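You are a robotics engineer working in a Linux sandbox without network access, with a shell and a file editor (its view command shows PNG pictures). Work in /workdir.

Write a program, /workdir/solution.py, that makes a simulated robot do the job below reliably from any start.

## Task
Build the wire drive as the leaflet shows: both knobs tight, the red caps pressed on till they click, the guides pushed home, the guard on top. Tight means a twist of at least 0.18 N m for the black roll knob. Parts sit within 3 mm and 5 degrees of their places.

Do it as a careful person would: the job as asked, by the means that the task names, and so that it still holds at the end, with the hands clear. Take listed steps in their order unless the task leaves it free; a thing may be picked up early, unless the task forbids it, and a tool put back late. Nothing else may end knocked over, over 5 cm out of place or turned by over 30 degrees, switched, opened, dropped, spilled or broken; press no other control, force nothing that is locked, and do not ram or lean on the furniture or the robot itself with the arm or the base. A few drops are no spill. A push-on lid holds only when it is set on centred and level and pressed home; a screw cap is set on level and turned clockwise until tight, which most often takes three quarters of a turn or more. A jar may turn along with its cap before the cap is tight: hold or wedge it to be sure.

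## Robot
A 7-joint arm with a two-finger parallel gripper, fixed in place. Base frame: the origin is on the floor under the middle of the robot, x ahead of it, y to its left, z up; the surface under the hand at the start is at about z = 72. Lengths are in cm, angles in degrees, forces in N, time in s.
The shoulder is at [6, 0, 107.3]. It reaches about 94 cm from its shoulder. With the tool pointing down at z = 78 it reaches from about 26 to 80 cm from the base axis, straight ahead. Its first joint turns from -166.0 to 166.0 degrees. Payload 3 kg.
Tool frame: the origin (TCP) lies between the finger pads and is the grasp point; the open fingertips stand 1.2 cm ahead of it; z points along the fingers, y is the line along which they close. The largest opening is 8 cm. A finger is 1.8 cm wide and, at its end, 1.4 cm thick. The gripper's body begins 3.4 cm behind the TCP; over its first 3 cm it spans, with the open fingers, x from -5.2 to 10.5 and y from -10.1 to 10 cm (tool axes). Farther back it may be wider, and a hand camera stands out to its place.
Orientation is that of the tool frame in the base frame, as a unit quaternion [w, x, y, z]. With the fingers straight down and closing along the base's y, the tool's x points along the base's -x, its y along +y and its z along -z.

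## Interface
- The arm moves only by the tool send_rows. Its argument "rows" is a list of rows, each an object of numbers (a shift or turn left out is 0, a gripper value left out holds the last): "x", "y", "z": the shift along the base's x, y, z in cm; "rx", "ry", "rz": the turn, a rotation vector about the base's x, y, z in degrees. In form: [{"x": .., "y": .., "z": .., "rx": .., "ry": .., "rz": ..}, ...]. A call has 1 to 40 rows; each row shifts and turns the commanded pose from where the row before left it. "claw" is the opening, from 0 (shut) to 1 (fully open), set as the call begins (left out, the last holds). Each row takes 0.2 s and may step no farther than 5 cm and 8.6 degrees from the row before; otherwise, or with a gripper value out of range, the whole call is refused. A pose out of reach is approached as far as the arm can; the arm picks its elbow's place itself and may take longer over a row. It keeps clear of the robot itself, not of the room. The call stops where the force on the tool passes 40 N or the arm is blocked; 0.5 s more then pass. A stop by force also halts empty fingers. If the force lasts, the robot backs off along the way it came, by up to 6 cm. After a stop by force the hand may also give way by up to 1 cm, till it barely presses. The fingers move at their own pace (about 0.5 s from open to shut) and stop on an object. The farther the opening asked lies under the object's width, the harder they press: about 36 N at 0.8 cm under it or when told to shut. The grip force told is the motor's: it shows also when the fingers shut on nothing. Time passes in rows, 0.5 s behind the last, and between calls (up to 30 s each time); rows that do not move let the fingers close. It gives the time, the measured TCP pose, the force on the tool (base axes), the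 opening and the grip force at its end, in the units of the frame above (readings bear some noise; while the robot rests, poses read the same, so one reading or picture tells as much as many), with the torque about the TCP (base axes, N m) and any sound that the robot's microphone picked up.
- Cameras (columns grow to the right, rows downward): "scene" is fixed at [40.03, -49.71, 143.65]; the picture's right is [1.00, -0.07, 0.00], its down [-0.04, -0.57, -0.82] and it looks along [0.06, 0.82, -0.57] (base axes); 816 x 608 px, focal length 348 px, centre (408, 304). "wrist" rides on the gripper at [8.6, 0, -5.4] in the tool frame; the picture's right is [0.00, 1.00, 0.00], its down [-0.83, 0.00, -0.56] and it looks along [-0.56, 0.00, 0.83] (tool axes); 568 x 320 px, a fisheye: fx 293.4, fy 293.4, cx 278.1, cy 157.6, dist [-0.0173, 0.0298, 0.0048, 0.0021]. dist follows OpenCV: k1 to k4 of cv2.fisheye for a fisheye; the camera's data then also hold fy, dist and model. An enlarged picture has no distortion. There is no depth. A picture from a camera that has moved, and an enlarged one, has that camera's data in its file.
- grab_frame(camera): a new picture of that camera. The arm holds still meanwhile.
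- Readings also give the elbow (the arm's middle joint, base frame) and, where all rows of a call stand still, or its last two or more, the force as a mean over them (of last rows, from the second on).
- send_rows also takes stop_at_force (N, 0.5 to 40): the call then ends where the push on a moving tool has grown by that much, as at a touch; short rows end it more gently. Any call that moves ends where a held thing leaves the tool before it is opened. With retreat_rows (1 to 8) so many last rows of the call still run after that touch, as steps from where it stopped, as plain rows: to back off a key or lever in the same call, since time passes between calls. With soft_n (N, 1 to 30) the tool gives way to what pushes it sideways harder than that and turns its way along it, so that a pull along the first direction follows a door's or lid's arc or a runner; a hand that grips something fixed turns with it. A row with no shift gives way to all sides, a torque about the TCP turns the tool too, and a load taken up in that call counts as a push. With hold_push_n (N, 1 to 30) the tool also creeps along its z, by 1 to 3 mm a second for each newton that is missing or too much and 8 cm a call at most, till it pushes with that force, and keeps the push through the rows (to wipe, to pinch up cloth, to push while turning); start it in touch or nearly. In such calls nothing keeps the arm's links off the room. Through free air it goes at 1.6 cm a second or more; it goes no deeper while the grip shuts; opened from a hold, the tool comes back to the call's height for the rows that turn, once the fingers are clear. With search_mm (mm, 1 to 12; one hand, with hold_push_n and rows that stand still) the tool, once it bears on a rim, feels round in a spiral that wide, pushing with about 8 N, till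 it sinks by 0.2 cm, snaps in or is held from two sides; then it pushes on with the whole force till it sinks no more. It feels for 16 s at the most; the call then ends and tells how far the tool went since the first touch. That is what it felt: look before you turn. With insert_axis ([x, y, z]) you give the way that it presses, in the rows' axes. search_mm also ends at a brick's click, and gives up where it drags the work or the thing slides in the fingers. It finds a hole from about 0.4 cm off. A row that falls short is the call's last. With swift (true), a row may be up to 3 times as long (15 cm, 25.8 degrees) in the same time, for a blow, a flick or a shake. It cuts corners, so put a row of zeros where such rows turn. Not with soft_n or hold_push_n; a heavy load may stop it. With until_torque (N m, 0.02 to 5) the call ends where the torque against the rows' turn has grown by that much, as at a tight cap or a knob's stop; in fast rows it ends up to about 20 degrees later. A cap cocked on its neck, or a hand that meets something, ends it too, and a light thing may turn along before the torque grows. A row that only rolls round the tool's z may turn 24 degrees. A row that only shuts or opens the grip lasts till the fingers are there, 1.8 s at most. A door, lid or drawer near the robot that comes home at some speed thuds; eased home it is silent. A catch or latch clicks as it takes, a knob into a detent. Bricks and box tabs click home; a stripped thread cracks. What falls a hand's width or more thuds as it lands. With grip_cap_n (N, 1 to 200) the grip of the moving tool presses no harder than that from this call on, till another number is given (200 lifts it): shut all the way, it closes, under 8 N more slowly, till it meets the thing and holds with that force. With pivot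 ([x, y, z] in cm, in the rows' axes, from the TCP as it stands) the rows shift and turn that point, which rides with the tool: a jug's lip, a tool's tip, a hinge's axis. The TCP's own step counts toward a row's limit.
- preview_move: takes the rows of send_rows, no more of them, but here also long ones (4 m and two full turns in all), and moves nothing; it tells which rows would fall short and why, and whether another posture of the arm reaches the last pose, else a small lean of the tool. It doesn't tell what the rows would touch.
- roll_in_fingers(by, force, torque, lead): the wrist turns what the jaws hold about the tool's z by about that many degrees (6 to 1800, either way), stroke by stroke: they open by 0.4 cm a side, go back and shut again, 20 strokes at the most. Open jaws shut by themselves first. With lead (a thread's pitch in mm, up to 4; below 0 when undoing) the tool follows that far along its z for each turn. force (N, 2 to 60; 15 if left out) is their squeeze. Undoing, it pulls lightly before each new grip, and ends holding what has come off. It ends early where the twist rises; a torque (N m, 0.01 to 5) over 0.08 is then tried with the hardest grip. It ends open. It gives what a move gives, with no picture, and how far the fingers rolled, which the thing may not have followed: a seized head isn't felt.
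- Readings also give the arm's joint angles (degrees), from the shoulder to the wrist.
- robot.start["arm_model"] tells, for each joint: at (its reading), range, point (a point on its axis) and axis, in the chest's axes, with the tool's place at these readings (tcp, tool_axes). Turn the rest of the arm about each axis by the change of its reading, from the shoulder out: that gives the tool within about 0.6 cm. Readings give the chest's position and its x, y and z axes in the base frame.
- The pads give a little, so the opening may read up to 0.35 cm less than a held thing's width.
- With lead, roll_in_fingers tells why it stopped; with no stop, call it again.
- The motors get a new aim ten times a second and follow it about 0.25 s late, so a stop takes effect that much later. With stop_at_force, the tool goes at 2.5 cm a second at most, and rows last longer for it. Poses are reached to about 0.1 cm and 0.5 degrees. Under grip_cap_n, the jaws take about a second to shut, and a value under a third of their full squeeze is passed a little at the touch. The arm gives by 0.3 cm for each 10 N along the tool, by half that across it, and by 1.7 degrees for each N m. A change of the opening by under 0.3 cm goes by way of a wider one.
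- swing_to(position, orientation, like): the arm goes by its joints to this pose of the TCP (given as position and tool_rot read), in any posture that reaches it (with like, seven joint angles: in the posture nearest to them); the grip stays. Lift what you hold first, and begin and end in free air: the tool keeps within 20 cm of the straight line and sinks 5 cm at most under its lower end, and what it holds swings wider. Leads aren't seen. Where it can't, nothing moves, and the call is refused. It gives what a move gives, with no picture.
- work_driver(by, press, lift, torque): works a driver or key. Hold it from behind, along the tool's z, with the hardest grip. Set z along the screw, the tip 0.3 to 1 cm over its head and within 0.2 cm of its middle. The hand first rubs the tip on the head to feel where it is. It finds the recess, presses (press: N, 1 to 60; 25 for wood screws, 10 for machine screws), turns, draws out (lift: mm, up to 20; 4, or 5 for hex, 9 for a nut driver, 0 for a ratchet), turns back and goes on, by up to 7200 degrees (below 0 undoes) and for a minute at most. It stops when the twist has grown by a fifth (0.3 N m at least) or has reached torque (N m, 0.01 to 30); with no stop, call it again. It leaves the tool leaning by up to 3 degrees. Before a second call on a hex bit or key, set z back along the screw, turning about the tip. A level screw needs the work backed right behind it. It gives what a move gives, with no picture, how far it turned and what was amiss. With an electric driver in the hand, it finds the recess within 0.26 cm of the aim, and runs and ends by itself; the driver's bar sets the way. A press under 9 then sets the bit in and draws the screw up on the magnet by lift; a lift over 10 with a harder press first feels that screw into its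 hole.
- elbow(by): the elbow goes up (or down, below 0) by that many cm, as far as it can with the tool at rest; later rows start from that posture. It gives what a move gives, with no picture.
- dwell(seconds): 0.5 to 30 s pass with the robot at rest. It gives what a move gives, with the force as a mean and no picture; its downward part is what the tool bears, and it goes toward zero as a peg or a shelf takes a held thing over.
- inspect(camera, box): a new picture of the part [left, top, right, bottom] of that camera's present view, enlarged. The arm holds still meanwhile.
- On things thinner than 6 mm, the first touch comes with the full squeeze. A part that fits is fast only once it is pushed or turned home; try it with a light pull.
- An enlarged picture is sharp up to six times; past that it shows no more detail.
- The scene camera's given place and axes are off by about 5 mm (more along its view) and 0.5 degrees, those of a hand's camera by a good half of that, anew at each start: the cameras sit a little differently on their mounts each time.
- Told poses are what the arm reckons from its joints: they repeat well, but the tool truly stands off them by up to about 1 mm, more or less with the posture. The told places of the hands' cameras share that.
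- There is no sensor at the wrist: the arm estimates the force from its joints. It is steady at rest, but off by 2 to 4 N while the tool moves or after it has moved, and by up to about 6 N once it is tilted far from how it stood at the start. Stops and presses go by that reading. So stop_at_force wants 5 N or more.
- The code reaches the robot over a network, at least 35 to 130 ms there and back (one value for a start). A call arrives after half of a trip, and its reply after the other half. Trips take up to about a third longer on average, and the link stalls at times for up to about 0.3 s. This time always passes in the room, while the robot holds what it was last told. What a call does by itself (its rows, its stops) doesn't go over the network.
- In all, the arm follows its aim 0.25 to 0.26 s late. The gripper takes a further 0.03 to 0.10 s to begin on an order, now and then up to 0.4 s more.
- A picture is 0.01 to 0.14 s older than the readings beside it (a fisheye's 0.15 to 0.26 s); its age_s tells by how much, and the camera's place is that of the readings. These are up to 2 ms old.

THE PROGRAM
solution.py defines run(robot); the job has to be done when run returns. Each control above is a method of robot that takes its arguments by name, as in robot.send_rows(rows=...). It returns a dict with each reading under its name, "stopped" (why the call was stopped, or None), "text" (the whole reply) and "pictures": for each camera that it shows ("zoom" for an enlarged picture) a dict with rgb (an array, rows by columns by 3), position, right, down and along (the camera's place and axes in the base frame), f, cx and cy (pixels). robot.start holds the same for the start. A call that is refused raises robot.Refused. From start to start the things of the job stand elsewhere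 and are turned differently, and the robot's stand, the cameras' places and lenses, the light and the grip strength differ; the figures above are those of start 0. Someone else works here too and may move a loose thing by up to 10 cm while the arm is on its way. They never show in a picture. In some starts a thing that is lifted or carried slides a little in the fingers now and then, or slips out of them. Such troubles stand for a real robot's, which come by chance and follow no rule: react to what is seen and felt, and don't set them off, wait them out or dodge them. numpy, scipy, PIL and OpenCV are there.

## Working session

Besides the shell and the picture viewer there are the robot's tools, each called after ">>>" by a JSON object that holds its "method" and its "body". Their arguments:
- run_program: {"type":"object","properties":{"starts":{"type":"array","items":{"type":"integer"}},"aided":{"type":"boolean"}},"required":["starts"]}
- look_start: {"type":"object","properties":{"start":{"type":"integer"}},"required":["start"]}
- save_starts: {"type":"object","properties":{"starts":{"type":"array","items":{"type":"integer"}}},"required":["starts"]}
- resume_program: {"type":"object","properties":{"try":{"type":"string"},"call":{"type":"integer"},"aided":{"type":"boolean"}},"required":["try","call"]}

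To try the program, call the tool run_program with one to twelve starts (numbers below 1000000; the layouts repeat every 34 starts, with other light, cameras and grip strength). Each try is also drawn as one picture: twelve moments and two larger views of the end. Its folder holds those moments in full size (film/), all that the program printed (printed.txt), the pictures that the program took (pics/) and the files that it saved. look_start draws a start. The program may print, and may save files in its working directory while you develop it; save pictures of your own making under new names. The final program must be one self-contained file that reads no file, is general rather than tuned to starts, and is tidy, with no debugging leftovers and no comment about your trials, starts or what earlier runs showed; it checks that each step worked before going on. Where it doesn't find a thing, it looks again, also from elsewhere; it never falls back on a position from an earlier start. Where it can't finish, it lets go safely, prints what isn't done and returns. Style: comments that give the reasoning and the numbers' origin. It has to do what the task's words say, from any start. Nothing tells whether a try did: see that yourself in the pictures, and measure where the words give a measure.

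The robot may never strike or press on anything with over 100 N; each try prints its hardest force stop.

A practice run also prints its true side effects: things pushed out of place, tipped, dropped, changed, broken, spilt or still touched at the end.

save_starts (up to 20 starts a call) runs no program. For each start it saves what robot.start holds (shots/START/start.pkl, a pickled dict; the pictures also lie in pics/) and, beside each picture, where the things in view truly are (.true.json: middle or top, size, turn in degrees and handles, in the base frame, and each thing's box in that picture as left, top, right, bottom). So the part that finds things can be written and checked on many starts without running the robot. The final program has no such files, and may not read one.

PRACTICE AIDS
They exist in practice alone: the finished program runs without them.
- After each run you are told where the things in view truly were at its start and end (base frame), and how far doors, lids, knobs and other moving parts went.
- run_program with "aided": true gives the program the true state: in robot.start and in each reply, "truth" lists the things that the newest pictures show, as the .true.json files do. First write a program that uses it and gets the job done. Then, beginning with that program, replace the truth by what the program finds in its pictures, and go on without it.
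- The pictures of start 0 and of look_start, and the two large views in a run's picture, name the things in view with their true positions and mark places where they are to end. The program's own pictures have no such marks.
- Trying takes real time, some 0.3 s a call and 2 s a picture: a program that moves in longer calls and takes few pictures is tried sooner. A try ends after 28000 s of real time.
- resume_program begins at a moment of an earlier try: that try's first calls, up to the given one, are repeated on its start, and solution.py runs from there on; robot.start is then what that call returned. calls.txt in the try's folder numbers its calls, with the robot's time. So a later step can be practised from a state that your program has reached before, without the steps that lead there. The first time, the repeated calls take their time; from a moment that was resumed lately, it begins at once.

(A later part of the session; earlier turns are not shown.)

```bash
cd /workdir; cat src/55_plan.py
```

```text
# ---------------------------------------------------------------------------
# Planning: where the hand fits
# ---------------------------------------------------------------------------

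TABLE_TOP = box((-300, 300), (-300, 300), (TABLE - 5, TABLE), 1000)
PICK_PLAY, RELEASE_PLAY = 0.9, 0.35      # how much wider than the part the jaws open
LOOK_HEIGHT = 5.0                        # of the last look above a grasp
MOST_LEAN = 53                           # beyond this the palm meets the table
PAD_MIDDLE = 0.38                        # along the tool's z
DETOUR = 30                              # a cost above that of any direct way


class Bench:
    """What is known to be on the table."""

    def __init__(self):
        self.table = None       # a frame along the table, half-way between the boards
        self.housing = None
        self.boards = Solid()
        self.leaflet = Solid()
        self.clutter = np.zeros((0, 3))     # columns: x, y, top
        self.loose = []         # parts as last seen; some may turn out to be none
        self.done = []          # seats that hold their parts

    @property
    def fitted(self):
        return union(seat.kind.shape.solid.placed(self.housing * seat.pose) for seat in self.done)

    @property
    def drive(self):
        return HOUSING.solid.placed(self.housing) + self.fitted

    def wanted(self, kind):
        return sum(seat.kind is kind and seat not in self.done for seat in SEATS)

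    def likeliest(self, kind):
        return sorted((part for part in self.loose if part.kind is kind), key=lambda part: -part.score)

    def believed(self):
        return [part for kind in LOOSE_KINDS + [GUARD] for i, part in enumerate(self.likeliest(kind))
                if i < self.wanted(kind) or part.score > 0.7]

    def obstacles(self, but=None):
        """All that the hand has to keep off. Of the part that it is about to take, that is only the guard's plate."""
        spared = Solid(but.solid.pieces[:1]) if but and but.kind is GUARD else Solid()
        parts = union(part.solid for part in self.believed() if part is not but)
        return self.boards + self.drive + self.leaflet + parts + spared

    def note(self, found, overrule):
        """Takes in new sightings. Of two at one place it keeps the surer, or with `overrule` the new one."""
        for new in found:
            rivals = [old for old in self.loose if np.linalg.norm(old.pose.p - new.pose.p) < 1.6]
            if overrule or all(old.score < new.score for old in rivals):
                self.loose = [old for old in self.loose if old not in rivals] + [new]


class Relief:
    """The heights of the things on the table, as maps in which their outlines have grown by several margins.
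    What clears such a map also has a free way straight up."""
    CELL = 0.1
    MARGINS = 0.1, 0.2, 0.3, 0.6, 1.2

    def __init__(self, solid, columns):
        extent = np.vstack([solid.wire, columns])
        self.corner = extent[:, :2].min(0) - 2
        heights = np.full(self.cells(extent.max(0) + 2), TABLE, np.float32)
        np.maximum.at(heights, tuple(self.cells(columns).T), columns[:, 2])
        heights = cv2.dilate(heights, disc(0.7 / self.CELL))
        for planes, wire in solid.pieces:
            cells = self.cells(wire)
            low, high = cells.min(0), cells.max(0) + 1
            covered = np.zeros(high - low, np.uint8)
            cv2.fillConvexPoly(covered, cv2.convexHull((cells - low)[:, ::-1].astype(np.int32)), 1)
            cells = np.argwhere(covered) + low
            roofs = planes[planes[:, 2] > 0.1]
            tops = -((self.corner + self.CELL * cells) @ roofs[:, :2].T + roofs[:, 3]) / roofs[:, 2]
            heights[tuple(cells.T)] = np.maximum(heights[tuple(cells.T)], tops.min(1))
        self.maps = {margin: cv2.dilate(heights, disc(round(margin / self.CELL))) for margin in self.MARGINS}
        self.size = np.array(heights.shape)

    def cells(self, points):
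        return ((points[..., :2] - self.corner) / self.CELL + 0.5).astype(int)

    def headroom(self, points, *margins):
        """For each margin, the least height above the things of each set of points."""
        cells = np.clip(self.cells(points), 0, self.size - 1)
        index = cells[..., 0] * self.size[1] + cells[..., 1]
        return np.array([(points[..., 2] - self.maps[margin].take(index)).min(-1) for margin in margins])


@dataclass(eq=False)
class Hold:
    """A part in the fingers: its pose in the tool frame and its width there."""
    kind: Kind
    pose: Pose
    width: float

    @property
    def solid(self):
        return self.kind.shape.solid.placed(self.pose)

    @property
    def key(self):
        """Alike for holds that differ only by a spin that doesn't change the part."""
        spin = heading(self.pose.R[1]) % self.kind.period if self.kind.period >= 60 else 0
        return (*np.round(self.pose.p, 1), *np.round(self.pose.axis * 20), round(spin / 5), self.width)


@dataclass(eq=False)
class Plan:
    """A pose for the tool, and the hold with which it takes or lets go there."""
    cost: float
    tool: Pose = None
    hold: Hold = None

    def __lt__(self, other):
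        return self.cost < other.cost

    def __bool__(self):
        return bool(np.isfinite(self.cost))

    @property
    def part(self):
        return self.tool * self.hold.pose


class Planner:
    """Chooses poses of the hand that are within reach and clear of the things around.
    Its methods rate whole arrays of poses; an infinite cost rules a pose out."""

    def __init__(self, arm, obstacles, clutter=np.zeros((0, 3))):
        self.arm, self.obstacles, self.relief = arm, obstacles + TABLE_TOP, Relief(obstacles, clutter)

    def effort(self, poses, *shifts):
        """A small cost for leaning and for turning the wrist towards its limits. The arm has to
        reach each pose with its wrist clear, and also the pose moved by each of the shifts."""
        ok, wrist, roll = self.arm.joints.solve(poses)
        for shift in shifts:
            ok &= self.arm.joints.solve(poses.shifted(shift))[0]
        lean, cant = angle_between(poses.axis, -EZ), abs(poses.R[:, 2, 1])
        ok &= (lean < MOST_LEAN) & (cant < 0.4)
        if ok.any():
            ok[ok] = self.obstacles.distance(wrist[ok]) > 8
        return np.where(ok, lean_cost(lean) + 8 * cant + abs(roll) / 450 + np.maximum(0, abs(roll) - 130) / 10, np.inf)

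    def crowding(self, poses, costs, opening, lifts=np.zeros(1)):
        """Adds a cost for coming near things, with a column for each of the lifts."""
        costs, fit = np.add.outer(costs, 0 * lifts), np.isfinite(costs)
        room = np.vstack([self.relief.headroom(poses[fit](finger_skin(opening)), 0.1, 0.2, 0.3, 0.6),
                          self.relief.headroom(poses[fit](PALM_SKIN), 0.3, 0.6, 1.2)])
        needs = np.array([0.12, 0.1, 0.1, 0.1, 0.2, 0.3, 0.8])[:, None, None]
        prices = np.array([np.inf, 2.0, 1.0, 0.3, np.inf, 0.8, 0.3])[:, None, None]
        costs[fit] += np.where(room[..., None] + lifts < needs, prices, 0).sum(0)
        return costs

    def hidden(self, points, poses):
        """The share of the points that the camera would not see from each pose."""
        points = points[self.relief.headroom(points[:, None], 0.1)[0] > 0]
        sights = poses(self.arm.lens.eye)[:, None, None] - points[:, None]
        rays = points[:, None] + np.linspace(0.02, 1, 40)[:, None] * sights
        return (self.relief.headroom(rays, 0.1)[0] < 0).sum(1) / max(1, len(points))

    def viewpoint(self, point, distances, yaw, pitches=(0, 15, -15, 30, -30)):
        """A pose from which the camera looks freely at the point, its yaw near the one asked."""
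        distance, pitch, aside = grid(distances, pitches, np.arange(-180, 180, 30)).T
        R = tool_axes(yaw + aside, pitch)
        poses = Pose(point - (R @ self.arm.lens.camera(np.outer(distance, EZ))[..., None])[..., 0], R)
        costs = self.effort(poses) - lean_cost(abs(pitch))
        costs += (distance - distances[0]) / 4 + abs(pitch - pitches[0]) / 15 + abs(aside) / 90
        costs += 12 * self.hidden(point + np.vstack([ring(r, 0.8, 8)[:, :3] for r in (1.0, 2.5)]), poses)
        costs[self.relief.headroom(poses(np.vstack([PALM_SKIN, finger_skin(FULL_OPENING)])), 1.2)[0] < 1.5] = np.inf
        return Plan(costs.min(), poses[costs.argmin()])

    def route(self, goal, load):
        """Corners of a low, free way to the goal: up, across in an arch, and down again."""
        start, joints = self.arm.aim, self.arm.joints
        moving = np.vstack([PALM_SKIN, finger_skin(self.arm.opening), finger_skin(0), load])

        def eased(pose):
            """The pose moved to a distance from the shoulder at which any lean is in reach."""
            radius = joints.radius(pose.p)
            return pose.shifted((pose.p - joints.shoulder) * [1, 1, 0] * (np.clip(radius, 48, 62) / radius - 1))

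        middle = eased(self.arm.blend(eased(start), eased(goal), 0.5))
        options = []
        for via in ([], [middle], [eased(start)], [eased(goal)], [eased(start), middle, eased(goal)]):
            poses = stacked([start] + self.arm.path(start, [*via, goal], 1.5, 3))
            lifts = np.maximum(0, 1.2 - self.relief.headroom(poses(moving), 1.2)[0])
            bends = [0] + [i for i in range(1, len(lifts)) if any(alike(poses[i], pose, 0.01, 0.1) for pose in [*via, goal])]
            corners = sorted(set(arch(lifts) + bends))
            poses = poses.shifted(np.outer(np.interp(np.arange(len(lifts)), arch(lifts), lifts[arch(lifts)]), EZ))
            options.append(((~joints.solve(poses)[0]).sum(), len(options), [poses[i] for i in corners] + [goal]))
            if not options[-1][0]:
                break
        return min(options)[2]

    # Taking and putting

    def grasps(self, part):
        """Ways to take a part, the best first. The jaws always close across its axis."""
        kind = part.kind
        spin, pitch = grid(np.arange(0, 360, {BLOCK: 90, DRIVE_ROLL: 5}.get(kind, 10)), np.arange(-175, 181, 5)).T
        R = tool_axes(spin, pitch)
        hands = Pose(EZ * kind.grip - PAD_MIDDLE * R[..., 2], R)
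        widths = np.where((kind is BLOCK) & (spin % 180 > 0), 2 * BLOCK_SPANS[0][1], kind.width)
        ends = [part.pose, part.pose * Pose(R=about(EX, 180))][:1 + kind.reversible]
        lifts = np.array([0, 0.2, 0.35, 0.5, 0.65, 0.8])        # taking it with the pads' ends leaves more room
        plans = []
        for pose in (end for end in ends if not kind.reversible or end.axis[2] > -0.3):
            tools = pose * hands
            costs = self.effort(tools, EZ * LOOK_HEIGHT, EZ * 2 * LOOK_HEIGHT)
            fit = np.isfinite(costs)
            costs[fit] += 3 * self.hidden(pose(0.7 * kind.outline[::6]) + EZ * 0.6, tools[fit].shifted(EZ * LOOK_HEIGHT))
            for width in set(widths):
                table = self.crowding(tools, np.where(widths == width, costs, np.inf), width + PICK_PLAY, lifts)
                table[PAD_MIDDLE - np.outer(tools.axis[:, 2], lifts) > 1.05] = np.inf
                for i, j in np.argwhere(np.isfinite(table)):
                    tool = tools[i].shifted(EZ * lifts[j])
                    plans.append(Plan(table[i, j] + 2.5 * lifts[j] ** 2, tool, Hold(kind, tool.inverse() * pose, width)))
        return sorted(plans)

    def pick(self, part, seat, housing):
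        """The grasp from which the part goes best into its seat. Failing that, one from which it can
        be put down upright, or on its side, to be taken anew; each such step down costs a DETOUR."""
        grasps = self.grasps(part)
        for rank, tilt in enumerate([None, *part.kind.rests]):
            best, known = Plan(np.inf), {}
            for grasp in grasps:
                if grasp.cost > best.cost - 0.3:
                    break
                hold, key = grasp.hold, grasp.hold.key
                if key not in known:
                    known[key] = self.leans(hold, tilt)[0].min() if rank else self.seating(hold, seat, housing).cost
                best = min(best, Plan(grasp.cost + known[key], grasp.tool, hold))
            if best:
                return Plan(best.cost + DETOUR * rank, best.tool, best.hold)
        return Plan(np.inf)

    def seating(self, hold, seat, housing):
        """The best pose of the hand for letting go of the part in its seat."""
        kind, goal = hold.kind, housing * seat.pose
        # A knob has to sit on the wrist's own axis to be screwed on; the others may be a little askew.
        if kind not in (*GUIDES, GUARD) and angle_between(hold.pose.axis, -EZ) > (4 if kind is KNOB else 26):
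            return Plan(np.inf)
        tools = spun(goal, np.arange(0, 360, kind.period if kind.period >= 60 else 2.5)) * hold.pose.inverse()
        entry = (seat.run + 0.5) * goal.axis
        drops = np.linspace(0, seat.drop, 7)
        costs = self.effort(tools, entry, entry + EZ * LOOK_HEIGHT)
        if kind is KNOB:        # the first stroke should be a long one, for the thread to catch
            costs += np.maximum(0, self.arm.joints.solve(tools)[2] + 70) / 40
        costs = self.crowding(tools, costs, hold.width + RELEASE_PLAY, drops) + 2 * drops
        i, j = np.unravel_index(costs.argmin(), costs.shape)
        return Plan(costs[i, j], tools[i].shifted(EZ * drops[j]), hold)

    def pressing(self, seat, housing):
        """The best pose and opening of the empty hand in which it touches the part's outer end, with the
        part home: from above with its tips, astride the shaft if there is one, or a guide with their side."""
        home, yaws = housing * seat.pose, np.arange(0, 360, 180 if seat.kind in GUIDES else 5)
        R = tool_axes(housing.yaw + yaws)
        touch = R[..., 2] * 0.6 - home.axis * 0.9 if seat.kind in GUIDES else R[..., 2] * 1.2
        tools, opening = Pose(home(EZ * seat.kind.half_height) - touch, R), 1.8 if seat.drop else 0.0
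        costs = self.crowding(tools.shifted(0.1 * home.axis), self.effort(tools, EZ * LOOK_HEIGHT), opening)[:, 0]
        costs += abs(wrap(tool_yaw(R) - tool_yaw(self.arm.aim.R))) / 90
        return Plan(costs.min(), tools[costs.argmin()]), opening

    def sweep(self, tool):
        """How far the upright hand can turn about itself from this pose: clockwise (below 0) and back."""
        limits = []
        for sign in (-1, 1):
            angles = sign * np.arange(0, 300, 5)
            free = self.relief.headroom((level(np.tile(tool.p, (60, 1)), angles) * Pose(R=tool.R))(PALM_SKIN), 0.6)[0] > 0.2
            free &= sign * (angles - self.arm.joints.solve(tool)[2]) < 140
            limits.append(angles[max(0, np.argmin(free) - 1)])
        return limits

    def leans(self, hold, tilt):
        """Costs and poses of the hand that put the part on a bare table at the origin, to settle at that tilt."""
        tools = Pose(np.zeros((35, 3)), tool_axes(0, np.arange(-51, 52, 3)))
        lowest = [tools(points)[..., 2].min(1) for points in (hold.solid.wire, finger_skin(0), PALM.wire)]
        height = np.max([0.08 - lowest[0], 0.15 - lowest[1], 0.3 - lowest[2]], 0)
        fall = height + lowest[0]
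        off = abs(angle_between((tools * hold.pose).axis, EZ) - tilt) / hold.kind.steady
        costs = 4 * off ** 2 + 6 * fall + lean_cost(angle_between(tools.axis, -EZ))
        return np.where((off <= 1) & (fall < 0.4), costs, np.inf), tools.shifted(np.outer(height, EZ) - tools(hold.pose.p) * [1, 1, 0])

    def clearings(self, table):
        """Flat, free spots on the table and the boards, the roomiest first."""
        spots = table(grid(np.arange(-30, 30.1, 1.5), np.arange(-12, 15.1, 1.5), [0]))
        spots[:, 2] -= self.relief.headroom(spots[:, None], 0.1)[0]

        def rises(radius, margin):
            return -self.relief.headroom((spots[:, None] + ring(radius, 0, 24)[:, :3])[:, :, None], margin)[0]

        flat = (spots[:, 2] < BOARD_TOP + 0.1) & (abs(np.hstack([rises(r, 0.3) for r in (0.7, 1.4, 2.1)])).max(1) < 0.05)
        crowded = sum(np.clip(rises(radius, 1.2).max(1) / radius, 0, 1) for radius in (2.4, 4, 6, 9))
        costs = crowded + abs(self.arm.joints.radius(spots) - 56) / 16
        chosen = []
        for spot in spots[flat][np.argsort(costs[flat])]:
            if all(np.linalg.norm(spot - other) > 4 for other in chosen):
                chosen.append(spot)
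        return np.array(chosen[:12]).reshape(-1, 3)

    def restings(self, hold, tilt, table):
        """Plans for putting the part down at that tilt, the best first; one for each spot and quarter turn."""
        costs, tools = self.leans(hold, tilt)
        lean, spots = tools[costs.argmin()], self.clearings(table)
        if not np.isfinite(costs.min()) or not len(spots):
            return []
        spot, yaw = grid(np.arange(len(spots)), np.arange(0, 360, 15)).T
        tools = level(spots[spot], yaw) * lean
        costs = self.effort(tools, EZ * LOOK_HEIGHT, EZ * 2 * LOOK_HEIGHT) + 0.15 * spot
        costs = self.crowding(tools, costs, hold.width + 2 * PICK_PLAY).reshape(-1, 6)
        best = [Plan(row.min(), tools[6 * i + row.argmin()], hold) for i, row in enumerate(costs)]
        return sorted(filter(None, best))


def lean_cost(angle):
    return angle / 50 + (angle / 45) ** 2


def arch(heights):
    """The indices at which a string stretched over the heights rests on them."""
    corners = [0]
    while corners[-1] < len(heights) - 1:
        rest = heights[corners[-1] + 1:] - heights[corners[-1]]
        slopes = rest / np.arange(1, len(rest) + 1)
        corners.append(len(heights) - 1 - int(np.argmax(slopes[::-1] > slopes.max() - 0.02)))
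    return corners
```

```bash
cd /workdir; cat src/60_look.py src/70_build.py
```

```text
# ---------------------------------------------------------------------------
# Getting about and looking
# ---------------------------------------------------------------------------

COLOURS = sorted({kind.colour for kind in LOOSE_KINDS})
SURE = 0.5      # share of a thing's edges that a picture has to bear out; right fits give 0.6 to 0.9


class Setback(Exception):
    """An attempt has gone wrong in a way that a new one may mend."""


class Scout:
    """Moves the hand about the bench and keeps track of what is where."""

    def __init__(self, robot):
        self.arm = Arm(robot)
        self.bench = Bench()
        self.white = None       # the table's colour in the wrist camera
        self.hold = None
        self.surveys = 0

    def planner(self, but=None):
        return Planner(self.arm, self.bench.obstacles(but), self.bench.clutter)

    def check_grip(self):
        if self.hold and abs(self.arm.opening - self.hold.width) > 0.45:
            raise Setback("it slipped in the fingers")

    def go(self, *goals, **options):
        """A move through free air."""
        arrived = self.arm.move(*goals, **options) and alike(self.arm.pose, goals[-1], 0.8, 4)
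        self.check_grip()
        if not arrived:
            raise Setback("the hand did not get there")

    def travel(self, planner, goal, **options):
        load = self.hold.solid.wire if self.hold else np.zeros((0, 3))
        self.go(*planner.route(goal, load), settle=1, **options)

    def approach(self, goal, force=8, step=0.5):
        """A slow move that ends at a touch. Gives how far it is from the goal."""
        self.arm.move(goal, step=step, stop_at_force=force)
        self.check_grip()
        return np.linalg.norm(goal.p - self.arm.pose.p)

    def view_from(self, planner, point, radius, distances, yaw=None, **options):
        """A picture of the surroundings of a point, from the best place at one of the distances."""
        place = planner.viewpoint(point, distances, self.arm.joints.bearing(point) if yaw is None else yaw, **options)
        if not place:
            raise Setback("there is no place to look from")
        self.travel(planner, place.tool, **({} if self.hold else {"claw": 1.0}))
        return self.arm.picture(point, radius)

    def survey(self):
        """Finds everything in six pictures from above the leaflet's height. Each new survey looks from another side."""
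        bench, robot = self.bench, self.arm.robot
        fixed_views = [View(robot.grab_frame(camera=name)["pictures"][name]) for name in ("scene", "wrist")]
        table = bench.table or find_table(fixed_views)
        unknown = Planner(self.arm, box((-45, 45), (-20, 45), (0, LEAFLET_HEIGHT), 5).placed(table))
        yaw = table.yaw + 90 + (0, 35, -35)[self.surveys % 3]
        self.surveys += 1
        spots = table([(-22, -7, 0), (-22, 10, 0), (0, 10, 0), (0, -7, 0), (23, -7, 0), (23, 10, 0)])
        views = [self.view_from(unknown, spot, 24, [37, 40, 44], yaw, pitches=(20, 10, 0, -10)) for spot in spots]
        self.white = table_colour(views)
        bench.table = table = find_table(fixed_views[:1] + views)

        raised = table.shifted(EZ * (BOARD_TOP - TABLE))
        yaws = range(-16, 17, 2)
        roll_board, a = find_shape(ROLL_BOARD, raised * Pose(-EX * BOARD_OFFSET), 6, yaws, views[:2], play=0.01)
        guard_board, b = find_shape(GUARD_BOARD, raised * Pose(EX * BOARD_OFFSET), 6, yaws, views[4:], play=0.01)
        leaflet, c = find_leaflet(table, fixed_views[:1] + [views[i] for i in (1, 2, 5)])
        housing, d = find_shape(HOUSING, table.shifted(EZ * (PLATE_TOP - TABLE)), 14, range(0, 360, 6), views[2:3],
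                                step=0.5)
        if min(a, b, c, d) < 0.45:
            raise Setback("the boards, the leaflet and the housing were not all found")
        bench.boards = ROLL_BOARD.solid.placed(roll_board) + GUARD_BOARD.solid.placed(guard_board)
        bench.leaflet, bench.housing = LEAFLET.solid.placed(leaflet), housing

        guard = find_guard(guard_board * Pose([0, 7, 2.0]), 12, range(0, 180, 4), views[4:], bench.drive)
        bench.loose = [guard] if guard.score > SURE else []
        bench.clutter = find_clutter(table, views, self.white, bench.obstacles())
        for view in views:
            bench.note(self.sightings(view, COLOURS, on_drive=self.surveys > 1), overrule=False)
        # Parts that lie right beside the clutter were taken for some of it.
        parts = union(part.solid for part in bench.believed())
        bench.clutter = bench.clutter[parts.distance(bench.clutter * [1, 1, 0] + EZ * BOARD_TOP) > 1]

    def sightings(self, view, colours, wanted=lambda point: True, on_drive=False):
        """The loose parts in a view. The drive is searched only on demand, as its own details pass for parts."""
        bench = self.bench
        guard = union(part.solid for part in bench.likeliest(GUARD))
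        drive, fitted = bench.drive, bench.fitted

        def possible(point):
            u, v, _ = bench.table.local(point)
            return abs(u) < 46 and -27 < v < 34 and wanted(point) and (on_drive or drive.distance(point)[0] > 0.15)

        finder = Finder(view, self.white, TABLE_TOP + bench.boards + drive, bench.leaflet + guard)
        return [part for part in finder.parts(colours, bench.believed(), possible)
                if fitted.distance(part.pose.p)[0] > 0.3 and bench.leaflet.distance(part.solid.wire).min() > 0]

    def update(self, view, on_drive=False):
        """Brings the list of loose parts up to date. One that the view should show and doesn't loses credit."""
        bench = self.bench
        for part in bench.loose:
            if part.kind is not GUARD and view.shows(part.pose(part.kind.outline) + EZ, bench.drive, 10).all():
                part.score /= 2
        bench.note(self.sightings(view, COLOURS, on_drive=on_drive), overrule=True)
        bench.loose = [part for part in bench.loose if part.score > 0.15]

    def look_at(self, part):
        """The part as a picture from here shows it, if it is still about there."""
        view = self.arm.picture(part.pose.p, max(4.0, part.kind.reach + 1))
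        if part.kind is GUARD:
            found = find_guard(part.pose, 2.4, range(-9, 10, 3), [view], self.bench.drive)
            return found if found.score > SURE else None
        found = self.sightings(view, [part.kind.colour], lambda point: np.linalg.norm((point - part.pose.p)[:2]) < 4.5, True)
        found = [other for other in found if other.kind is part.kind and np.linalg.norm(other.pose.p - part.pose.p) < 2]
        return max(found, key=lambda other: other.score, default=None)

    def visit(self, part):
        """Takes a close look at a part and its neighbours, and a wide one if it isn't there. Gives it as seen."""
        bench, point = self.bench, part.pose.p
        on_drive = bench.drive.distance(point)[0] < 2.5
        if part.kind is GUARD:
            view = self.view_from(self.planner(), point, 20, [32, 37])
            bench.loose.remove(part)
            found = find_guard(part.pose, 12, range(0, 180, 4), [view], bench.drive)
            bench.loose += [found] * (found.score > SURE)
        else:
            self.update(self.view_from(self.planner(), point, 6.5, [19, 23, 28]), on_drive)
        for seen in bench.likeliest(part.kind):
            if seen is not part and seen.score > 0.4 and np.linalg.norm(seen.pose.p - point) < (17 if part.kind is GUARD else 2):
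                return seen
        bench.loose = [other for other in bench.loose if other is not part]
        if part.score > 0.2:
            self.update(self.view_from(self.planner(), point, 16, [31, 36]), on_drive)
        return None

    def measure_housing(self, view):
        """Corrects the housing's pose, also after it has been pushed a little. True if the view shows it."""
        bench = self.bench
        screens = bench.fitted + (self.hold.solid.placed(self.arm.pose) if self.hold else Solid())
        ticks = np.arange(-0.48, 0.49, 0.08)
        shifts = grid(ticks, ticks, ticks[3:-3])
        pose = bench.housing.shifted(shifts[rate_shifts(HOUSING, bench.housing, view, shifts, 0.05, screens).argmax()])
        spread, reaches = [0.2, 0.2, 0.2, 0.15, 0.15, 0.5], [0.15, 0.1, 0.06, 0.04, 0.04]
        pose, agreement = fit(HOUSING, pose, [view], spread, reaches, screens)
        if agreement < SURE:
            pose = find_shape(HOUSING, bench.housing, 2.4, range(-12, 13, 2), [view], screens, step=0.2)[0]
            pose, agreement = fit(HOUSING, pose, [view], spread, reaches, screens)
        if agreement > 0.45:
            bench.housing = pose
        return agreement > 0.45

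    def find_housing(self):
        """Looks for the housing from high above, for when it is no longer where it was."""
        bench = self.bench
        view = self.view_from(self.planner(), bench.housing.p, 20, [34, 38])
        pose, agreement = find_shape(HOUSING, level([*bench.housing.p[:2], PLATE_TOP], bench.housing.yaw), 13,
                                     range(-90, 91, 5), [view], step=0.5)
        if agreement < 0.4:
            raise Setback("the housing is not to be seen")
        bench.housing = pose


# ---------------------------------------------------------------------------
# Handling parts
# ---------------------------------------------------------------------------

class Handler(Scout):
    """Takes parts and puts them down."""

    def measure_hold(self, view):
        """Finds how the part really sits between the pads, which leave it free along x and z and about y."""
        hold, view = self.hold, view.within(self.arm.pose)
        kind, ticks = hold.kind, np.arange(-0.8, 0.81, 0.08)
        shifts = grid(ticks, [0], ticks)
        guesses = []
        for tilt in (0, -8, 8, -16, 16):
            pose = Pose(hold.pose.p, turn(EY * tilt) @ hold.pose.R)
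            rating = rate_shifts(kind.shape, pose, view, shifts, 0.05) - 0.04 * np.linalg.norm(shifts, axis=1)
            guesses.append((rating.max(), pose.shifted(shifts[rating.argmax()])))
        starts = [hold.pose] + [pose for _, pose in sorted(guesses, key=lambda guess: -guess[0])[:2]]
        spins = (0, 15, 30) if kind is KNOB else (0,)
        fits = [fit(kind.shape, spun(start, spin), [view], [0.2, 0.05, 0.2, 3, 5, 5], [0.15, 0.1, 0.06, 0.04, 0.03])
                for start in starts for spin in spins]
        pose, agreement = max(fits, key=lambda found: found[1])
        if agreement > 0.4:
            hold.pose = matched(hold.pose, pose, kind)
        return agreement

    def choose(self, seat):
        """A part for the seat that has just been seen, the grasp for it, and the planner that found that."""
        bench, blocked = self.bench, []
        for _ in range(6):
            parts = [part for part in bench.likeliest(seat.kind) if part not in blocked]
            if not parts or blocked and len(blocked) == bench.wanted(seat.kind):
                break
            part = self.visit(parts[0])
            # The clutter's outline and height are upper bounds. They are eased if they leave no way.
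            for ease in (0, 1.5, 3, 5) if part else ():
                apart = np.linalg.norm((bench.clutter - part.pose.p)[:, :2], axis=1)
                planner = Planner(self.arm, bench.obstacles(part), (bench.clutter - EZ * ease)[apart > ease])
                grasp = planner.pick(part, seat, bench.housing)
                if grasp:
                    return planner, part, grasp
            blocked += filter(None, [part])
        self.survey()
        raise Setback("the hand cannot get at it" if blocked else "it was not found")

    def take(self, planner, part, grasp):
        arm, hold = self.arm, grasp.hold
        above = grasp.tool.shifted(EZ * LOOK_HEIGHT)
        self.travel(planner, above, claw=(hold.width + PICK_PLAY) / FULL_OPENING)
        seen = self.look_at(part)
        if seen is None:
            raise Setback("it is no longer there")
        now = matched(grasp.part, seen.pose, part.kind)
        pose = now * hold.pose.inverse()
        self.go(pose.shifted(EZ * (LOOK_HEIGHT - 1.2)))
        if self.approach(pose) > 0.3:
            raise Setback("the fingers met something")
        hold.pose = arm.pose.inverse() * now
        hold.pose.p[1] = -(hold.pose.R @ (EZ * part.kind.grip))[1]
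        if abs(arm.set_opening(0) - hold.width) > 0.4:
            arm.set_opening(hold.width + PICK_PLAY)
            raise Setback("the fingers missed it")
        self.hold = hold
        self.bench.loose.remove(part)
        self.go(arm.aim.shifted(EZ * 2), step=1.0)
        self.go(above, settle=1)
        self.measure_hold(arm.picture(arm.pose(hold.pose.p), part.kind.reach + 1))

    def release(self):
        self.arm.set_opening(self.hold.width + RELEASE_PLAY)
        self.hold = None

    def let_go(self):
        """Frees the fingers of whatever they hold, however it sits, just above a free spot."""
        arm, kind = self.arm, self.hold.kind
        if arm.opening > 0.2:
            self.hold = Hold(kind, self.hold.pose, arm.opening)
            planner = self.planner()
            spot = min(planner.clearings(self.bench.table)[:4], key=lambda spot: np.linalg.norm(spot - arm.pose.p))
            tools = Pose(np.tile(spot + EZ * 1.4, (24, 1)), tool_axes(np.arange(0, 360, 15)))
            tool = tools[planner.crowding(tools, planner.effort(tools), arm.opening + PICK_PLAY).argmin()]
            self.travel(planner, tool.shifted(EZ * LOOK_HEIGHT))
            self.approach(tool, force=6)
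            arm.set_opening(arm.opening + PICK_PLAY)
        self.hold = None
        # It lies somewhere under the hand.
        self.bench.loose.append(Part(kind, Pose([*arm.pose.p[:2], BOARD_TOP]), 1.0))

    def put_down(self, planner, seat):
        """Sets the held part down where, and the way up, it can best be taken anew."""
        arm, hold, best = self.arm, self.hold, Plan(np.inf)
        for rank, tilt in enumerate(hold.kind.rests):
            for plan in planner.restings(hold, tilt, self.bench.table)[:16]:
                if best.cost > DETOUR * rank + 10:
                    next_time = planner.pick(settled(plan, tilt), seat, self.bench.housing)
                    best = min(best, Plan(plan.cost + next_time.cost, plan.tool, hold))
            if best:
                break
        else:
            raise Setback("there is no place to put it down")
        above = best.tool.shifted(EZ * LOOK_HEIGHT)
        self.travel(planner, above)
        self.go(best.tool.shifted(EZ * 1.5))
        self.approach(best.tool, step=0.3)
        self.release()
        arm.set_opening(hold.width + 2 * PICK_PLAY)
        self.bench.loose.append(settled(best, tilt))
        self.go(above, step=2)


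def settled(plan, tilt):
    """The part as it will lie once it is let go."""
    kind, pose = plan.hold.kind, plan.part
    axis = {0: EZ, 90: unit(pose.axis * [1, 1, 0]), 180: -EZ}[tilt]
    rest = Pose(pose.p, shortest_turn(pose.axis, axis) @ pose.R)
    was, now = (at(kind.shape.solid.wire)[:, 2].min() for at in (pose, rest))
    return Part(kind, rest.shifted(EZ * (was - now - 0.1)))


def matched(old, new, kind):
    """The new pose of a part, with its end and spin as near the old ones as its symmetry allows."""
    axis = new.axis * (np.sign(new.axis @ old.axis) if kind.reversible else 1)
    pose = Pose(new.p, shortest_turn(old.axis, axis) @ old.R)
    return spun(pose, wrap(heading(new.R[:, 0] @ pose.R), kind.period)) if kind.period >= 60 else pose
```

```bash
cd /workdir; cat src/80_assemble.py src/90_run.py; cat dev/aid.py dev/off.py dev/lg.sh dev/ed.py dev/build.sh
```

```text
# ---------------------------------------------------------------------------
# Fitting parts to the housing
# ---------------------------------------------------------------------------

ATTEMPTS = 14
HOPS = [(0, 0)] + [(r * x, r * y) for r in (0.06, 0.12) for x, y in ((1, 0), (-1, 0), (0, 1), (0, -1))]
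PUSH = 13               # N; a cap clicks at 10
PITCH = 0.1             # of the knobs' thread
THREAD = 6 * 360        # degrees from the first touch to the seat
TIGHT = 0.18            # N m
CLUTCH = 30             # N of grip, under which the pads slip on a knob at about 0.26 N m
SCREW_HEIGHT = 4.55     # of the TCP over the plate: the pads on the knob's head, the fingers' backs clear of the pins


class Builder(Handler):
    def __init__(self, robot):
        super().__init__(robot)
        self.way_out = np.zeros(3)      # the shift that frees a part that is on its way in

    def line_up(self, place, gap, radius):
        """Measures housing and part in one picture. Gives the tool pose that has the part at its place in the housing."""
        view = self.arm.picture(self.arm.pose(self.hold.pose.p) - gap / 2 * (self.bench.housing * place).axis, radius)
        held, before = self.measure_hold(view), self.bench.housing
        if not self.measure_housing(view):
            self.go(self.arm.aim.shifted(EZ * 6))
            self.find_housing()
        if not alike(before, self.bench.housing, 1.0, 3):
            raise Setback("the housing has moved")
        if held < 0.4:
            raise Setback("it does not sit in the fingers as it should")
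        return self.bench.housing * place * self.hold.pose.inverse()

    def proud(self, seat):
        """How far the held part still stands out of its seat."""
        return (self.bench.housing * seat.pose).local(self.arm.pose(self.hold.pose.p))[2]

    def enter(self, seat, tool):
        """Slides the held part in as far as the tool pose has it. Where it is held up, it tries next to that."""
        arm, home = self.arm, self.bench.housing * seat.pose
        tip = self.hold.pose(-EZ * seat.kind.half_height)
        left = home.local(tool(self.hold.pose.p))[2]
        # A knob stops where its thread begins, a cap at its catch.
        enough = seat.rim - 0.28 if seat.kind in (KNOB, CAP) else left + 0.35
        for hop in HOPS:
            rim = tool.shifted(home.R @ [*hop, seat.rim + 0.2 - left])
            self.approach(rim, force=10)
            arm.trim(rim, tip, home.axis)
            self.approach(arm.aim.shifted(home.axis * (max(left, 0.1) - self.proud(seat))), step=0.2)
            if self.proud(seat) < enough:
                return
            arm.move(arm.aim.shifted(home.axis * 0.4))
        raise Setback("it does not go in")

    def twist(self, readings=12):
        """The mean torque against turning on slowly. Single readings scatter by 0.08 N m."""
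        torques = []
        for _ in range(readings):
            self.arm.roll(-6)
            torques.append(self.arm.reply["moment"][2])
        return np.mean(torques)

    def screw(self, planner, seat):
        """Turns the knob down in strokes till the pads slip on it, as a clutch would. Gives the twist."""
        arm, width = self.arm, self.hold.width
        centre = arm.pose(self.hold.pose.p) * [1, 1, 0] + EZ * (self.bench.housing.p[2] + SCREW_HEIGHT)
        ahead, back = planner.sweep(Pose(centre, tool_axes(tool_yaw(arm.aim.R))))
        start = Pose(centre, tool_axes(tool_yaw(arm.aim.R) + back))
        # The first stroke keeps the hand as it holds the knob, and presses a little for the thread to catch.
        first = [level(centre * [1, 1, 0] - EZ * angle / ahead * 0.1, angle) * arm.aim.shifted(-centre * [1, 1, 0])
                 for angle in np.linspace(0, ahead, int(-ahead / 7) + 2)[1:]]
        arm.follow(first)
        turned, stroke, free, tight = -ahead, back - ahead, None, []
        self.hold = None        # the stud has it now
        # The twist is felt early on, for the joint's own friction, and again once the knob can be down.
        while turned < 2 * THREAD and len(tight) < 2:
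            arm.set_opening(width + 0.5)
            self.go(Pose(centre, tool_axes(tool_yaw(arm.aim.R))))
            arm.roll(stroke)
            self.go(start)
            if abs(arm.set_opening(0, grip_cap_n=CLUTCH) - width) > 0.3:
                break
            turned += stroke
            feel = free is None or turned > THREAD + 60
            arm.roll(feel * 72 - stroke, PITCH * stroke / 360 * (turned < THREAD))
            if free is None:
                free = self.twist()
            elif feel:
                twist = self.twist() - free
                tight = tight + [twist] if twist > 0.55 * TIGHT else []
        arm.set_opening(width + 0.5, grip_cap_n=200)
        return np.mean(tight) if len(tight) == 2 else 0.0

    def install(self, planner, seat, plan):
        """Brings the held part into its seat and lets go of it there."""
        arm, kind = self.arm, seat.kind
        place = self.bench.housing.inverse() * plan.part
        out = plan.part.axis * (seat.run + 0.4)
        self.travel(planner, plan.tool.shifted(out + EZ * LOOK_HEIGHT))
        tool = self.line_up(place, 6, max(9, kind.reach + 1))
        if not alike(tool, plan.tool, 1.2, 6):
            raise Setback("it has shifted in the fingers")
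        self.go(tool.shifted(out + EZ * 1.5))
        self.go(tool.shifted(out), step=0.75, settle=1)
        tool = self.line_up(place, 2, min(11, kind.reach + 3.5))
        self.way_out, arm.heard = out, ""
        self.enter(seat, tool)
        if kind in GUIDES:
            self.approach(arm.aim.shifted(-0.8 * plan.part.axis), force=PUSH, step=0.1)
        self.way_out = np.zeros(3)
        self.bench.loose.append(Part(kind, self.bench.housing * seat.pose))     # till it is seen to be home
        if kind is KNOB:
            twist = self.screw(planner, seat)
        else:
            self.release()
        self.go(arm.aim.shifted(EZ * 2), step=1.0)
        self.go(arm.aim.shifted(EZ * 4), settle=1)
        loose = self.bench.loose.pop()
        pose, agreement = self.inspect_seat(seat)
        if kind is KNOB:
            home = twist > 0 and agreement > SURE and pose.p[2] < 0.25
        else:
            home = kind is not CAP and agreement > 0.6 and pose.p[2] < 0.15 and angle_between(pose.axis, EZ) < 3.5
            if not home:
                home = self.press(planner, seat)
                pose, agreement = self.inspect_seat(seat)
                home = home and agreement > 0.45 and pose.p[2] < 0.28
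        if not home:
            loose.pose = self.bench.housing * seat.pose * pose
            self.bench.loose.append(loose)
            raise Setback("it is not home")
        self.bench.done.append(seat)

    def press(self, planner, seat):
        """Presses the part home with the fingertips. True if they felt it there, and a cap has clicked."""
        arm, axis = self.arm, (self.bench.housing * seat.pose).axis
        plan, opening = planner.pressing(seat, self.bench.housing)
        if not plan:
            return False
        clear = plan.tool.shifted(axis * (seat.run + 0.3))
        self.travel(planner, clear.shifted(EZ * LOOK_HEIGHT), claw=opening / FULL_OPENING)
        self.approach(clear, step=1.0)
        for force in (PUSH, 1.5 * PUSH, 2 * PUSH):
            if self.approach(plan.tool.shifted(axis * 0.5), force) < 0.3:
                self.approach(plan.tool.shifted(-axis * 0.06 * force), force, step=0.1)
            proud = (arm.pose.p - plan.tool.p) @ axis
            home = abs(proud) < 0.22 and (seat.kind is not CAP or "snap" in arm.heard or force == 2 * PUSH)
            if home or proud < 0:
                break
        self.go(clear, step=1.0)
        self.go(clear.shifted(EZ * 4), settle=1, claw=0.6)
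        return home

    def inspect_seat(self, seat):
        """The part's pose in its seat's frame as a picture shows it, and how well."""
        kind = seat.kind
        view = self.arm.picture((self.bench.housing * seat.pose).p, min(11, kind.reach + 3.5))
        self.measure_housing(view)
        home, screens = self.bench.housing * seat.pose, self.bench.drive
        lifts = np.outer(np.arange(-0.1, seat.run, 0.05), home.axis)
        starts = [spun(home, spin) for spin in ((0, 15, 30) if kind is KNOB else (0,))]
        starts += [start.shifted(lifts[rate_shifts(kind.shape, start, view, lifts, 0.04, screens).argmax()]) for start in starts]
        spread = np.r_[0.04 + 0.2 * abs(home.axis), 2, 2, 3]
        pose, agreement = max((fit(kind.shape, start, [view], spread, [0.15, 0.1, 0.05, 0.04], screens) for start in starts),
                              key=lambda found: found[1])
        return home.inverse() * pose, agreement

    def recover(self):
        """Gets the hand up and out after a setback, and lets go of a part that it no longer holds properly."""
        arm = self.arm
        if self.hold and arm.opening > 0.2:
            arm.move(arm.aim.shifted(self.way_out), step=0.5, stop_at_force=15)
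        self.way_out = np.zeros(3)
        arm.move(arm.aim.shifted(EZ * np.clip(PLATE_TOP + 11 - arm.aim.p[2], 0, 8)), step=1.5, stop_at_force=20)
        if self.hold and abs(arm.opening - self.hold.width) > 0.45:
            self.let_go()

    def attempt(self, seat, afresh):
        """Takes a part if the hand is empty, and fits it, or puts it down to be taken in a better way."""
        if self.bench.housing is None:
            self.survey()
        if self.hold and afresh:
            self.let_go()
        if not self.hold:
            self.take(*self.choose(seat))
        planner = self.planner()
        plan = planner.seating(self.hold, seat, self.bench.housing)
        if plan:
            self.install(planner, seat, plan)
        else:
            self.put_down(planner, seat)

    def build(self, seat):
        """True once the seat holds its part."""
        setbacks = 0
        for _ in range(ATTEMPTS):
            try:
                if setbacks:
                    self.recover()
                self.attempt(seat, afresh=setbacks % 3 == 2)
                setbacks = 0
            except (Setback, self.arm.robot.Refused) as reason:
                print(f"{seat.kind.name}: {reason}; trying again")
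                setbacks += 1
            if seat in self.bench.done:
                return True
        return False

    def retire(self):
        """Ends with nothing in the hand, and the hand clear of everything."""
        try:
            self.recover()
            if self.hold:
                self.let_go()
                self.recover()
            self.go(self.arm.aim.shifted(EZ * np.clip(PLATE_TOP + 20 - self.arm.aim.p[2], 0, 12)))
        except (Setback, self.arm.robot.Refused) as reason:
            print(f"could not get clear: {reason}")


def run(robot):
    builder = Builder(robot)
    builder.arm.calibrate()
    # Each step covers or crowds those before it, so the work ends at the first that fails.
    for seat in SEATS:
        if not builder.build(seat):
            break
    builder.retire()
    left = [seat.kind.name for seat in SEATS if seat not in builder.bench.done]
    print("Not fitted: " + ", ".join(left) if left else "The wire drive is built.")


# ---- development only ----
import pickle,time
np.set_printoptions(suppress=True,precision=3,linewidth=170)
LOG=[]
def log(*a): print(f"[{LOG[0].arm.reply.get('t',0):6.1f}]",*a,flush=True)
def ps(P): return f"{P.p.round(3)} {turn_vector(P.R).round(1)}"
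PICS=[]; STORED=[]
_pic=Arm.picture
def _picture(self,point,radius):
    v=_pic(self,point,radius); v.n=len(PICS)+len(STORED); PICS.append(v); v.marks=[]; v.opening=self.opening; v.tool=self.pose; v.t=self.reply.get('t',0)
    if len(PICS)>7: flush(PICS.pop(0))
    return v
Arm.picture=_picture
def flush(v):
    im=(255*(v.rgb/255.)**.75).astype(np.uint8).copy()
    for px,col in v.marks:
        for u in px: cv2.circle(im,tuple((u*16).astype(int).tolist()),12,col,-1,cv2.LINE_AA,4)
    cv2.imwrite(f'm{v.n:03d}.jpg',im[...,::-1])
    STORED.append(dict(jpg=cv2.imencode('.jpg',v.rgb,[cv2.IMWRITE_JPEG_QUALITY,97,cv2.IMWRITE_JPEG_SAMPLING_FACTOR,0x111111])[1],f=v.f,c=v.centre,cam=(v.camera.p,v.camera.R),tool=(v.tool.p,v.tool.R),opening=v.opening,t=v.t,note=getattr(v,'note',{})))
def dump_pics():
    for v in PICS: flush(v)
    pickle.dump(STORED,open('views.pkl','wb'))
def mark(v,shape,pose,screens,col): v.marks.append((v.pixels(pose(shape.visible_edges(v,pose,screens)[:,:3])),col))
def note(v,**k): v.note={**getattr(v,'note',{}),**k}
def wrap_method(cls,name,after):
    old=getattr(cls,name)
    def new(self,*a,**k):
        t=time.process_time(); r=old(self,*a,**k); after(self,r,time.process_time()-t,*a,**k); return r
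    setattr(cls,name,new)
def _mh(b,r,dt,view,*a,**k):
    H=b.bench.housing; log(f'  housing #{view.n} {r} a={LASTFIT[0]:.2f}',ps(H)); mark(view,HOUSING,H,b.bench.fitted+(b.hold.solid.placed(b.arm.pose) if b.hold else Solid()),(0,255,0)); note(view,housing=(H.p,H.R),done=len(b.bench.done))
wrap_method(Scout,'measure_housing',_mh)
def _mo(b,r,dt,view,*a,**k):
    h=b.hold
    if h is None: return
    log(f'  hold #{view.n} a={r:.2f} open {b.arm.opening}',h.pose.p.round(3),'axis',h.pose.axis.round(3),'spin',round(heading(h.pose.R[:,0]),1)); mark(view,h.kind.shape,b.arm.pose*h.pose,Solid(),(255,0,255)); note(view,hold=(h.kind.name,h.pose.p,h.pose.R))
wrap_method(Handler,'measure_hold',_mo)
def _fp(f,r,dt,*a,**k):
    log(f"  found #{getattr(f.view,'n','?')} {dt:.1f}s",[(p.kind.name.split()[0][:3]+p.kind.name.split()[-1],round(float(p.score),2),p.pose.p.round(2).tolist(),round(angle_between(p.pose.axis,EZ))) for p in r[:8]])
    for p in r: mark(f.view,p.kind.shape,p.pose,Solid(),(0,255,255))
wrap_method(Finder,'parts',_fp)
def _call(a,r,dt,control,aim=None,**k):
    n=len(k.pop('rows',[])); extra=[l for l in r['text'].split('\n') if any(w in l.lower() for w in('heard','sound','click','crack','thud','stop','rolled','felt','sank','went','short'))]
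    if r['stopped'] or extra or VERBOSE: log(f'   {control} n={n}',k,'->',a.pose.p.round(3),'err',None if aim is None else (a.pose.p-aim.p).round(3),'F',a.force.round(1),'M',r['moment'],'op',a.opening,'|',[e[:110] for e in extra] or r['stopped'])
wrap_method(Arm,'call',_call)
VERBOSE=False
import io,os
def save_ck(b,name):
    G=globals(); ids={id(v):k for k,v in G.items() if isinstance(v,(Kind,Shape,type)) and getattr(v,'__module__',__name__)==__name__}
    class P(pickle.Pickler):
        def persistent_id(s,o):
            if isinstance(o,Seat): return ('s',SEATS.index(o))
            if o is b.arm.robot: return ('r',0)
            if id(o) in ids: return ('g',ids[id(o)])
    keep=b.arm.reply; b.arm.reply={'t':keep['t']}; b.arm.lens.known_slopes={}
    P(open(f'ck_{name}.pkl','wb')).dump(b); b.arm.reply=keep
def load_ck(robot,f):
    class U(pickle.Unpickler):
        def persistent_load(s,i): return SEATS[i[1]] if i[0]=='s' else robot if i[0]=='r' else globals()[i[1]]
    b=U(open(f,'rb')).load(); b.arm.read(robot.start); return b
def _is(b,r,dt,seat):
    v=PICS[-1]; mark(v,seat.kind.shape,b.bench.housing*seat.pose*r[0],Solid(),(255,0,255)); log(f'  seated #{v.n} a={r[1]:.2f}',ps(r[0]))
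wrap_method(Builder,'inspect_seat',_is)
wrap_method(Builder,'proud',lambda b,r,dt,seat:log('  proud',round(r,2),'F',b.arm.force.round(1)))
wrap_method(Builder,'twist',lambda b,r,dt:log('  twist',round(r,3),'grip',b.arm.reply['finger_force'],b.arm.pose.p))
wrap_method(Builder,'screw',lambda b,r,dt,*a:log('  screwed',round(r,3)))
wrap_method(Planner,'sweep',lambda b,r,dt,*a:log('  sweep',r))

LASTFIT=[0]
_fit=fit
def fit(*a,**k):
    r=_fit(*a,**k); LASTFIT[0]=r[1]; return r
_fs=find_shape
def find_shape(shape,around,reach,yaws,views,*a,**k):
    t=time.process_time(); r=_fs(shape,around,reach,yaws,views,*a,**k); name=[n for n,v in globals().items() if v is shape] or ['GUARD']
    log(f'  shape {name[0]} a={r[1]:.2f}',ps(r[0]),round(time.process_time()-t,1),'s')
    for v in views:
        if hasattr(v,'marks'): mark(v,shape,r[0],Solid(),(0,255,0))
    return r
def _sv(b,r,dt):
    log('  survey',round(dt),'s white',b.white,[(p.kind.name.split()[0][:3]+p.kind.name.split()[-1],round(float(p.score),2),p.pose.p.round(1).tolist()) for k in LOOSE_KINDS+[GUARD] for p in b.bench.likeliest(k)[:b.bench.wanted(k)+1]]); save_ck(b,f'survey{b.surveys}')
wrap_method(Scout,'survey',_sv)
wrap_method(Handler,'choose',lambda b,r,dt,seat:log('  plan',round(r[2].cost,2),r[2].tool.p,'yaw',round(tool_yaw(r[2].tool.R)),'lean',round(angle_between(r[2].tool.axis,-EZ)),r[2].hold.pose.p,'askew',round(angle_between(r[2].hold.pose.axis,-EZ)),f'{dt:.1f}s'))
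wrap_method(Handler,'put_down',lambda b,r,dt,*a:log('  put down',b.bench.loose[-1].pose.p))
wrap_method(Builder,'press',lambda b,r,dt,*a:log('  pressed',r,b.arm.heard))
wrap_method(Handler,'take',lambda b,r,dt,*a:(log('  grip',b.arm.reply['finger_force']),save_ck(b,f'{len(b.bench.done)}_{b.arm.reply["t"]:.0f}h')))
_att=Builder.attempt
def _attempt(b,seat,afresh):
    log('===',len(b.bench.done),seat.kind.name,'(held)' if b.hold else ''); save_ck(b,f'{len(b.bench.done)}_{b.arm.reply["t"]:.0f}'); return _att(b,seat,afresh)
Builder.attempt=_attempt
_inst=Builder.install
def _install(b,pl,seat,plan):
    log('  seating',round(plan.cost,2),'yaw',round(wrap(tool_yaw(plan.tool.R)-b.bench.housing.yaw)),'drop',round((b.bench.housing*seat.pose).local(plan.part.p)[2],2)); return _inst(b,pl,seat,plan)
Builder.install=_install
_init=Builder.__init__
def _init2(b,robot): _init(b,robot); LOG.append(b)
Builder.__init__=_init2
wrap_method(Arm,'calibrate',lambda a,r,dt:log('calib',round(r,2),a.lens.eye))
_run=run; CK=None
def run(robot):
    import traceback
    try:
        if CK:
            b=load_ck(robot,CK); LOG.append(b)
            for seat in SEATS[len(b.bench.done):NSEATS]:
                if not b.build(seat): break
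            b.retire()
        else: _run(robot)
    except Exception: log('CRASH',traceback.format_exc())
    finally:
        dump_pics(); print('\n'*3+' '*2600); print('END',len(LOG[0].bench.done),'done;',SETBACKS)
NSEATS=14; SETBACKS=[]
_si=Setback.__init__
def _si2(e,*a): Exception.__init__(e,*a); log('SETBACK',*a); SETBACKS.append((len(LOG[0].bench.done),a[0][:30]))
Setback.__init__=_si2
import sys,pickle,time,glob,re; sys.path.insert(0,'/workdir/dev')
import lib
from lib import *
np.set_printoptions(suppress=True,precision=3,linewidth=170)
class FakeRobot:
    class Refused(Exception): pass
def ck(run,name):
    f=f'/workdir/runs/{run}/ck_{name}.pkl'
    if '*' in f: f=sorted(glob.glob(f),key=lambda s:int(re.findall(r'_(\d+)h?\.pkl',s)[0]))[0]
    class U(pickle.Unpickler):
        def persistent_load(s,i): return SEATS[i[1]] if i[0]=='s' else FakeRobot if i[0]=='r' else getattr(lib,i[1])
    return U(open(f,'rb')).load()
_V={}
def view(run,n):
    if run not in _V: _V.clear(); _V[run]=pickle.load(open(f'/workdir/runs/{run}/views.pkl','rb'))
    d=_V[run][n]; R=d['cam'][1]
    v=View(dict(rgb=cv2.imdecode(d['jpg'],1),f=d['f'],cx=d['c'][0],cy=d['c'][1],right=R[:,0],down=R[:,1],along=R[:,2],position=d['cam'][0])); v.tool=Pose(*d['tool'])
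    v.opening=d['opening']; v.note=d['note']; v.t=d['t']; v.hand=(fingers(v.opening)+Solid(PALM.pieces[:1])).placed(v.tool); return v
def pp(parts): return [(p.kind.name.split()[0][:3]+p.kind.name.split()[-1],round(float(p.score),2),p.pose.p.round(2).tolist(),round(angle_between(p.pose.axis,EZ))) for p in parts]
def ps(P): return f"{P.p.round(3)} {turn_vector(P.R).round(1)}"
def draw(v,items=(),scale=1,gamma=.75):
    im=(255*(v.rgb/255.)**gamma).astype(np.uint8).copy()
    if scale!=1: im=cv2.resize(im,None,fx=scale,fy=scale,interpolation=cv2.INTER_CUBIC)
    for shape,pose in items:
        for u in v.pixels(pose(shape.visible_edges(v,pose,Solid())[:,:3])): cv2.circle(im,tuple((((u+.5)*scale-.5)*16).astype(int).tolist()),12,(0,255,255),-1,cv2.LINE_AA,4)
    return im
def show(ims,cols=3,size=500,name='g'):
    ims=[cv2.resize(i if i.ndim==3 else np.repeat(np.uint8(255*np.clip(i,0,1))[...,None],3,2),(size,size),interpolation=cv2.INTER_AREA) for i in ims]
    ims+=[0*ims[0]]*(-len(ims)%cols)
    cv2.imwrite(f'/workdir/v/{name}.jpg',np.vstack([np.hstack(ims[i:i+cols]) for i in range(0,len(ims),cols)])[...,::-1])
def relief_image(b,pl,centre,half=25,marks=()):
    g=grid(np.arange(half,-half,-.1),np.arange(half,-half,-.1)); pts=np.c_[g+centre[:2],0*g[:,0]]
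    h=-pl.relief.headroom(pts[:,None],0.1)[0].reshape(20*half,-1)-TABLE
    im=cv2.applyColorMap(np.uint8(np.clip(h/12,0,1)**.6*255),cv2.COLORMAP_TURBO)[...,::-1].copy()
    for p in marks:
        for q in np.atleast_2d(p): cv2.circle(im,(int((centre[1]+half-q[1])*10),int((centre[0]+half-q[0])*10)),1,(255,255,255),-1)
    return im
#!/bin/bash
# lg.sh run start from-pattern nlines [width]
f=/workdir/runs/$1_start$2/printed.txt
awk -v p="$3" 'index($0,p){f=1} f' $f | sed -e 's/  */ /g' -e "s/'//g" -e 's/\[ /[/g' -e 's/ \]/]/g' | head -$4 | cut -c1-${5:-200}
def sub(f,a,b):
    f='/workdir/'+f; s=open(f).read(); assert s.count(a)==1,(f,s.count(a),a); open(f,'w').write(s.replace(a,b))
def cut(f,a,z,b):
    """replace from a up to (not including) z"""
    f='/workdir/'+f; s=open(f).read(); i=s.index(a); j=s.index(z,i+1) if z else len(s); open(f,'w').write(s[:i]+b+s[j:])
#!/bin/bash
cd /workdir; cat src/*.py "$@" > solution.py; cat src/*.py > dev/lib.py; python3 -c "import ast;ast.parse(open('solution.py').read())"
```

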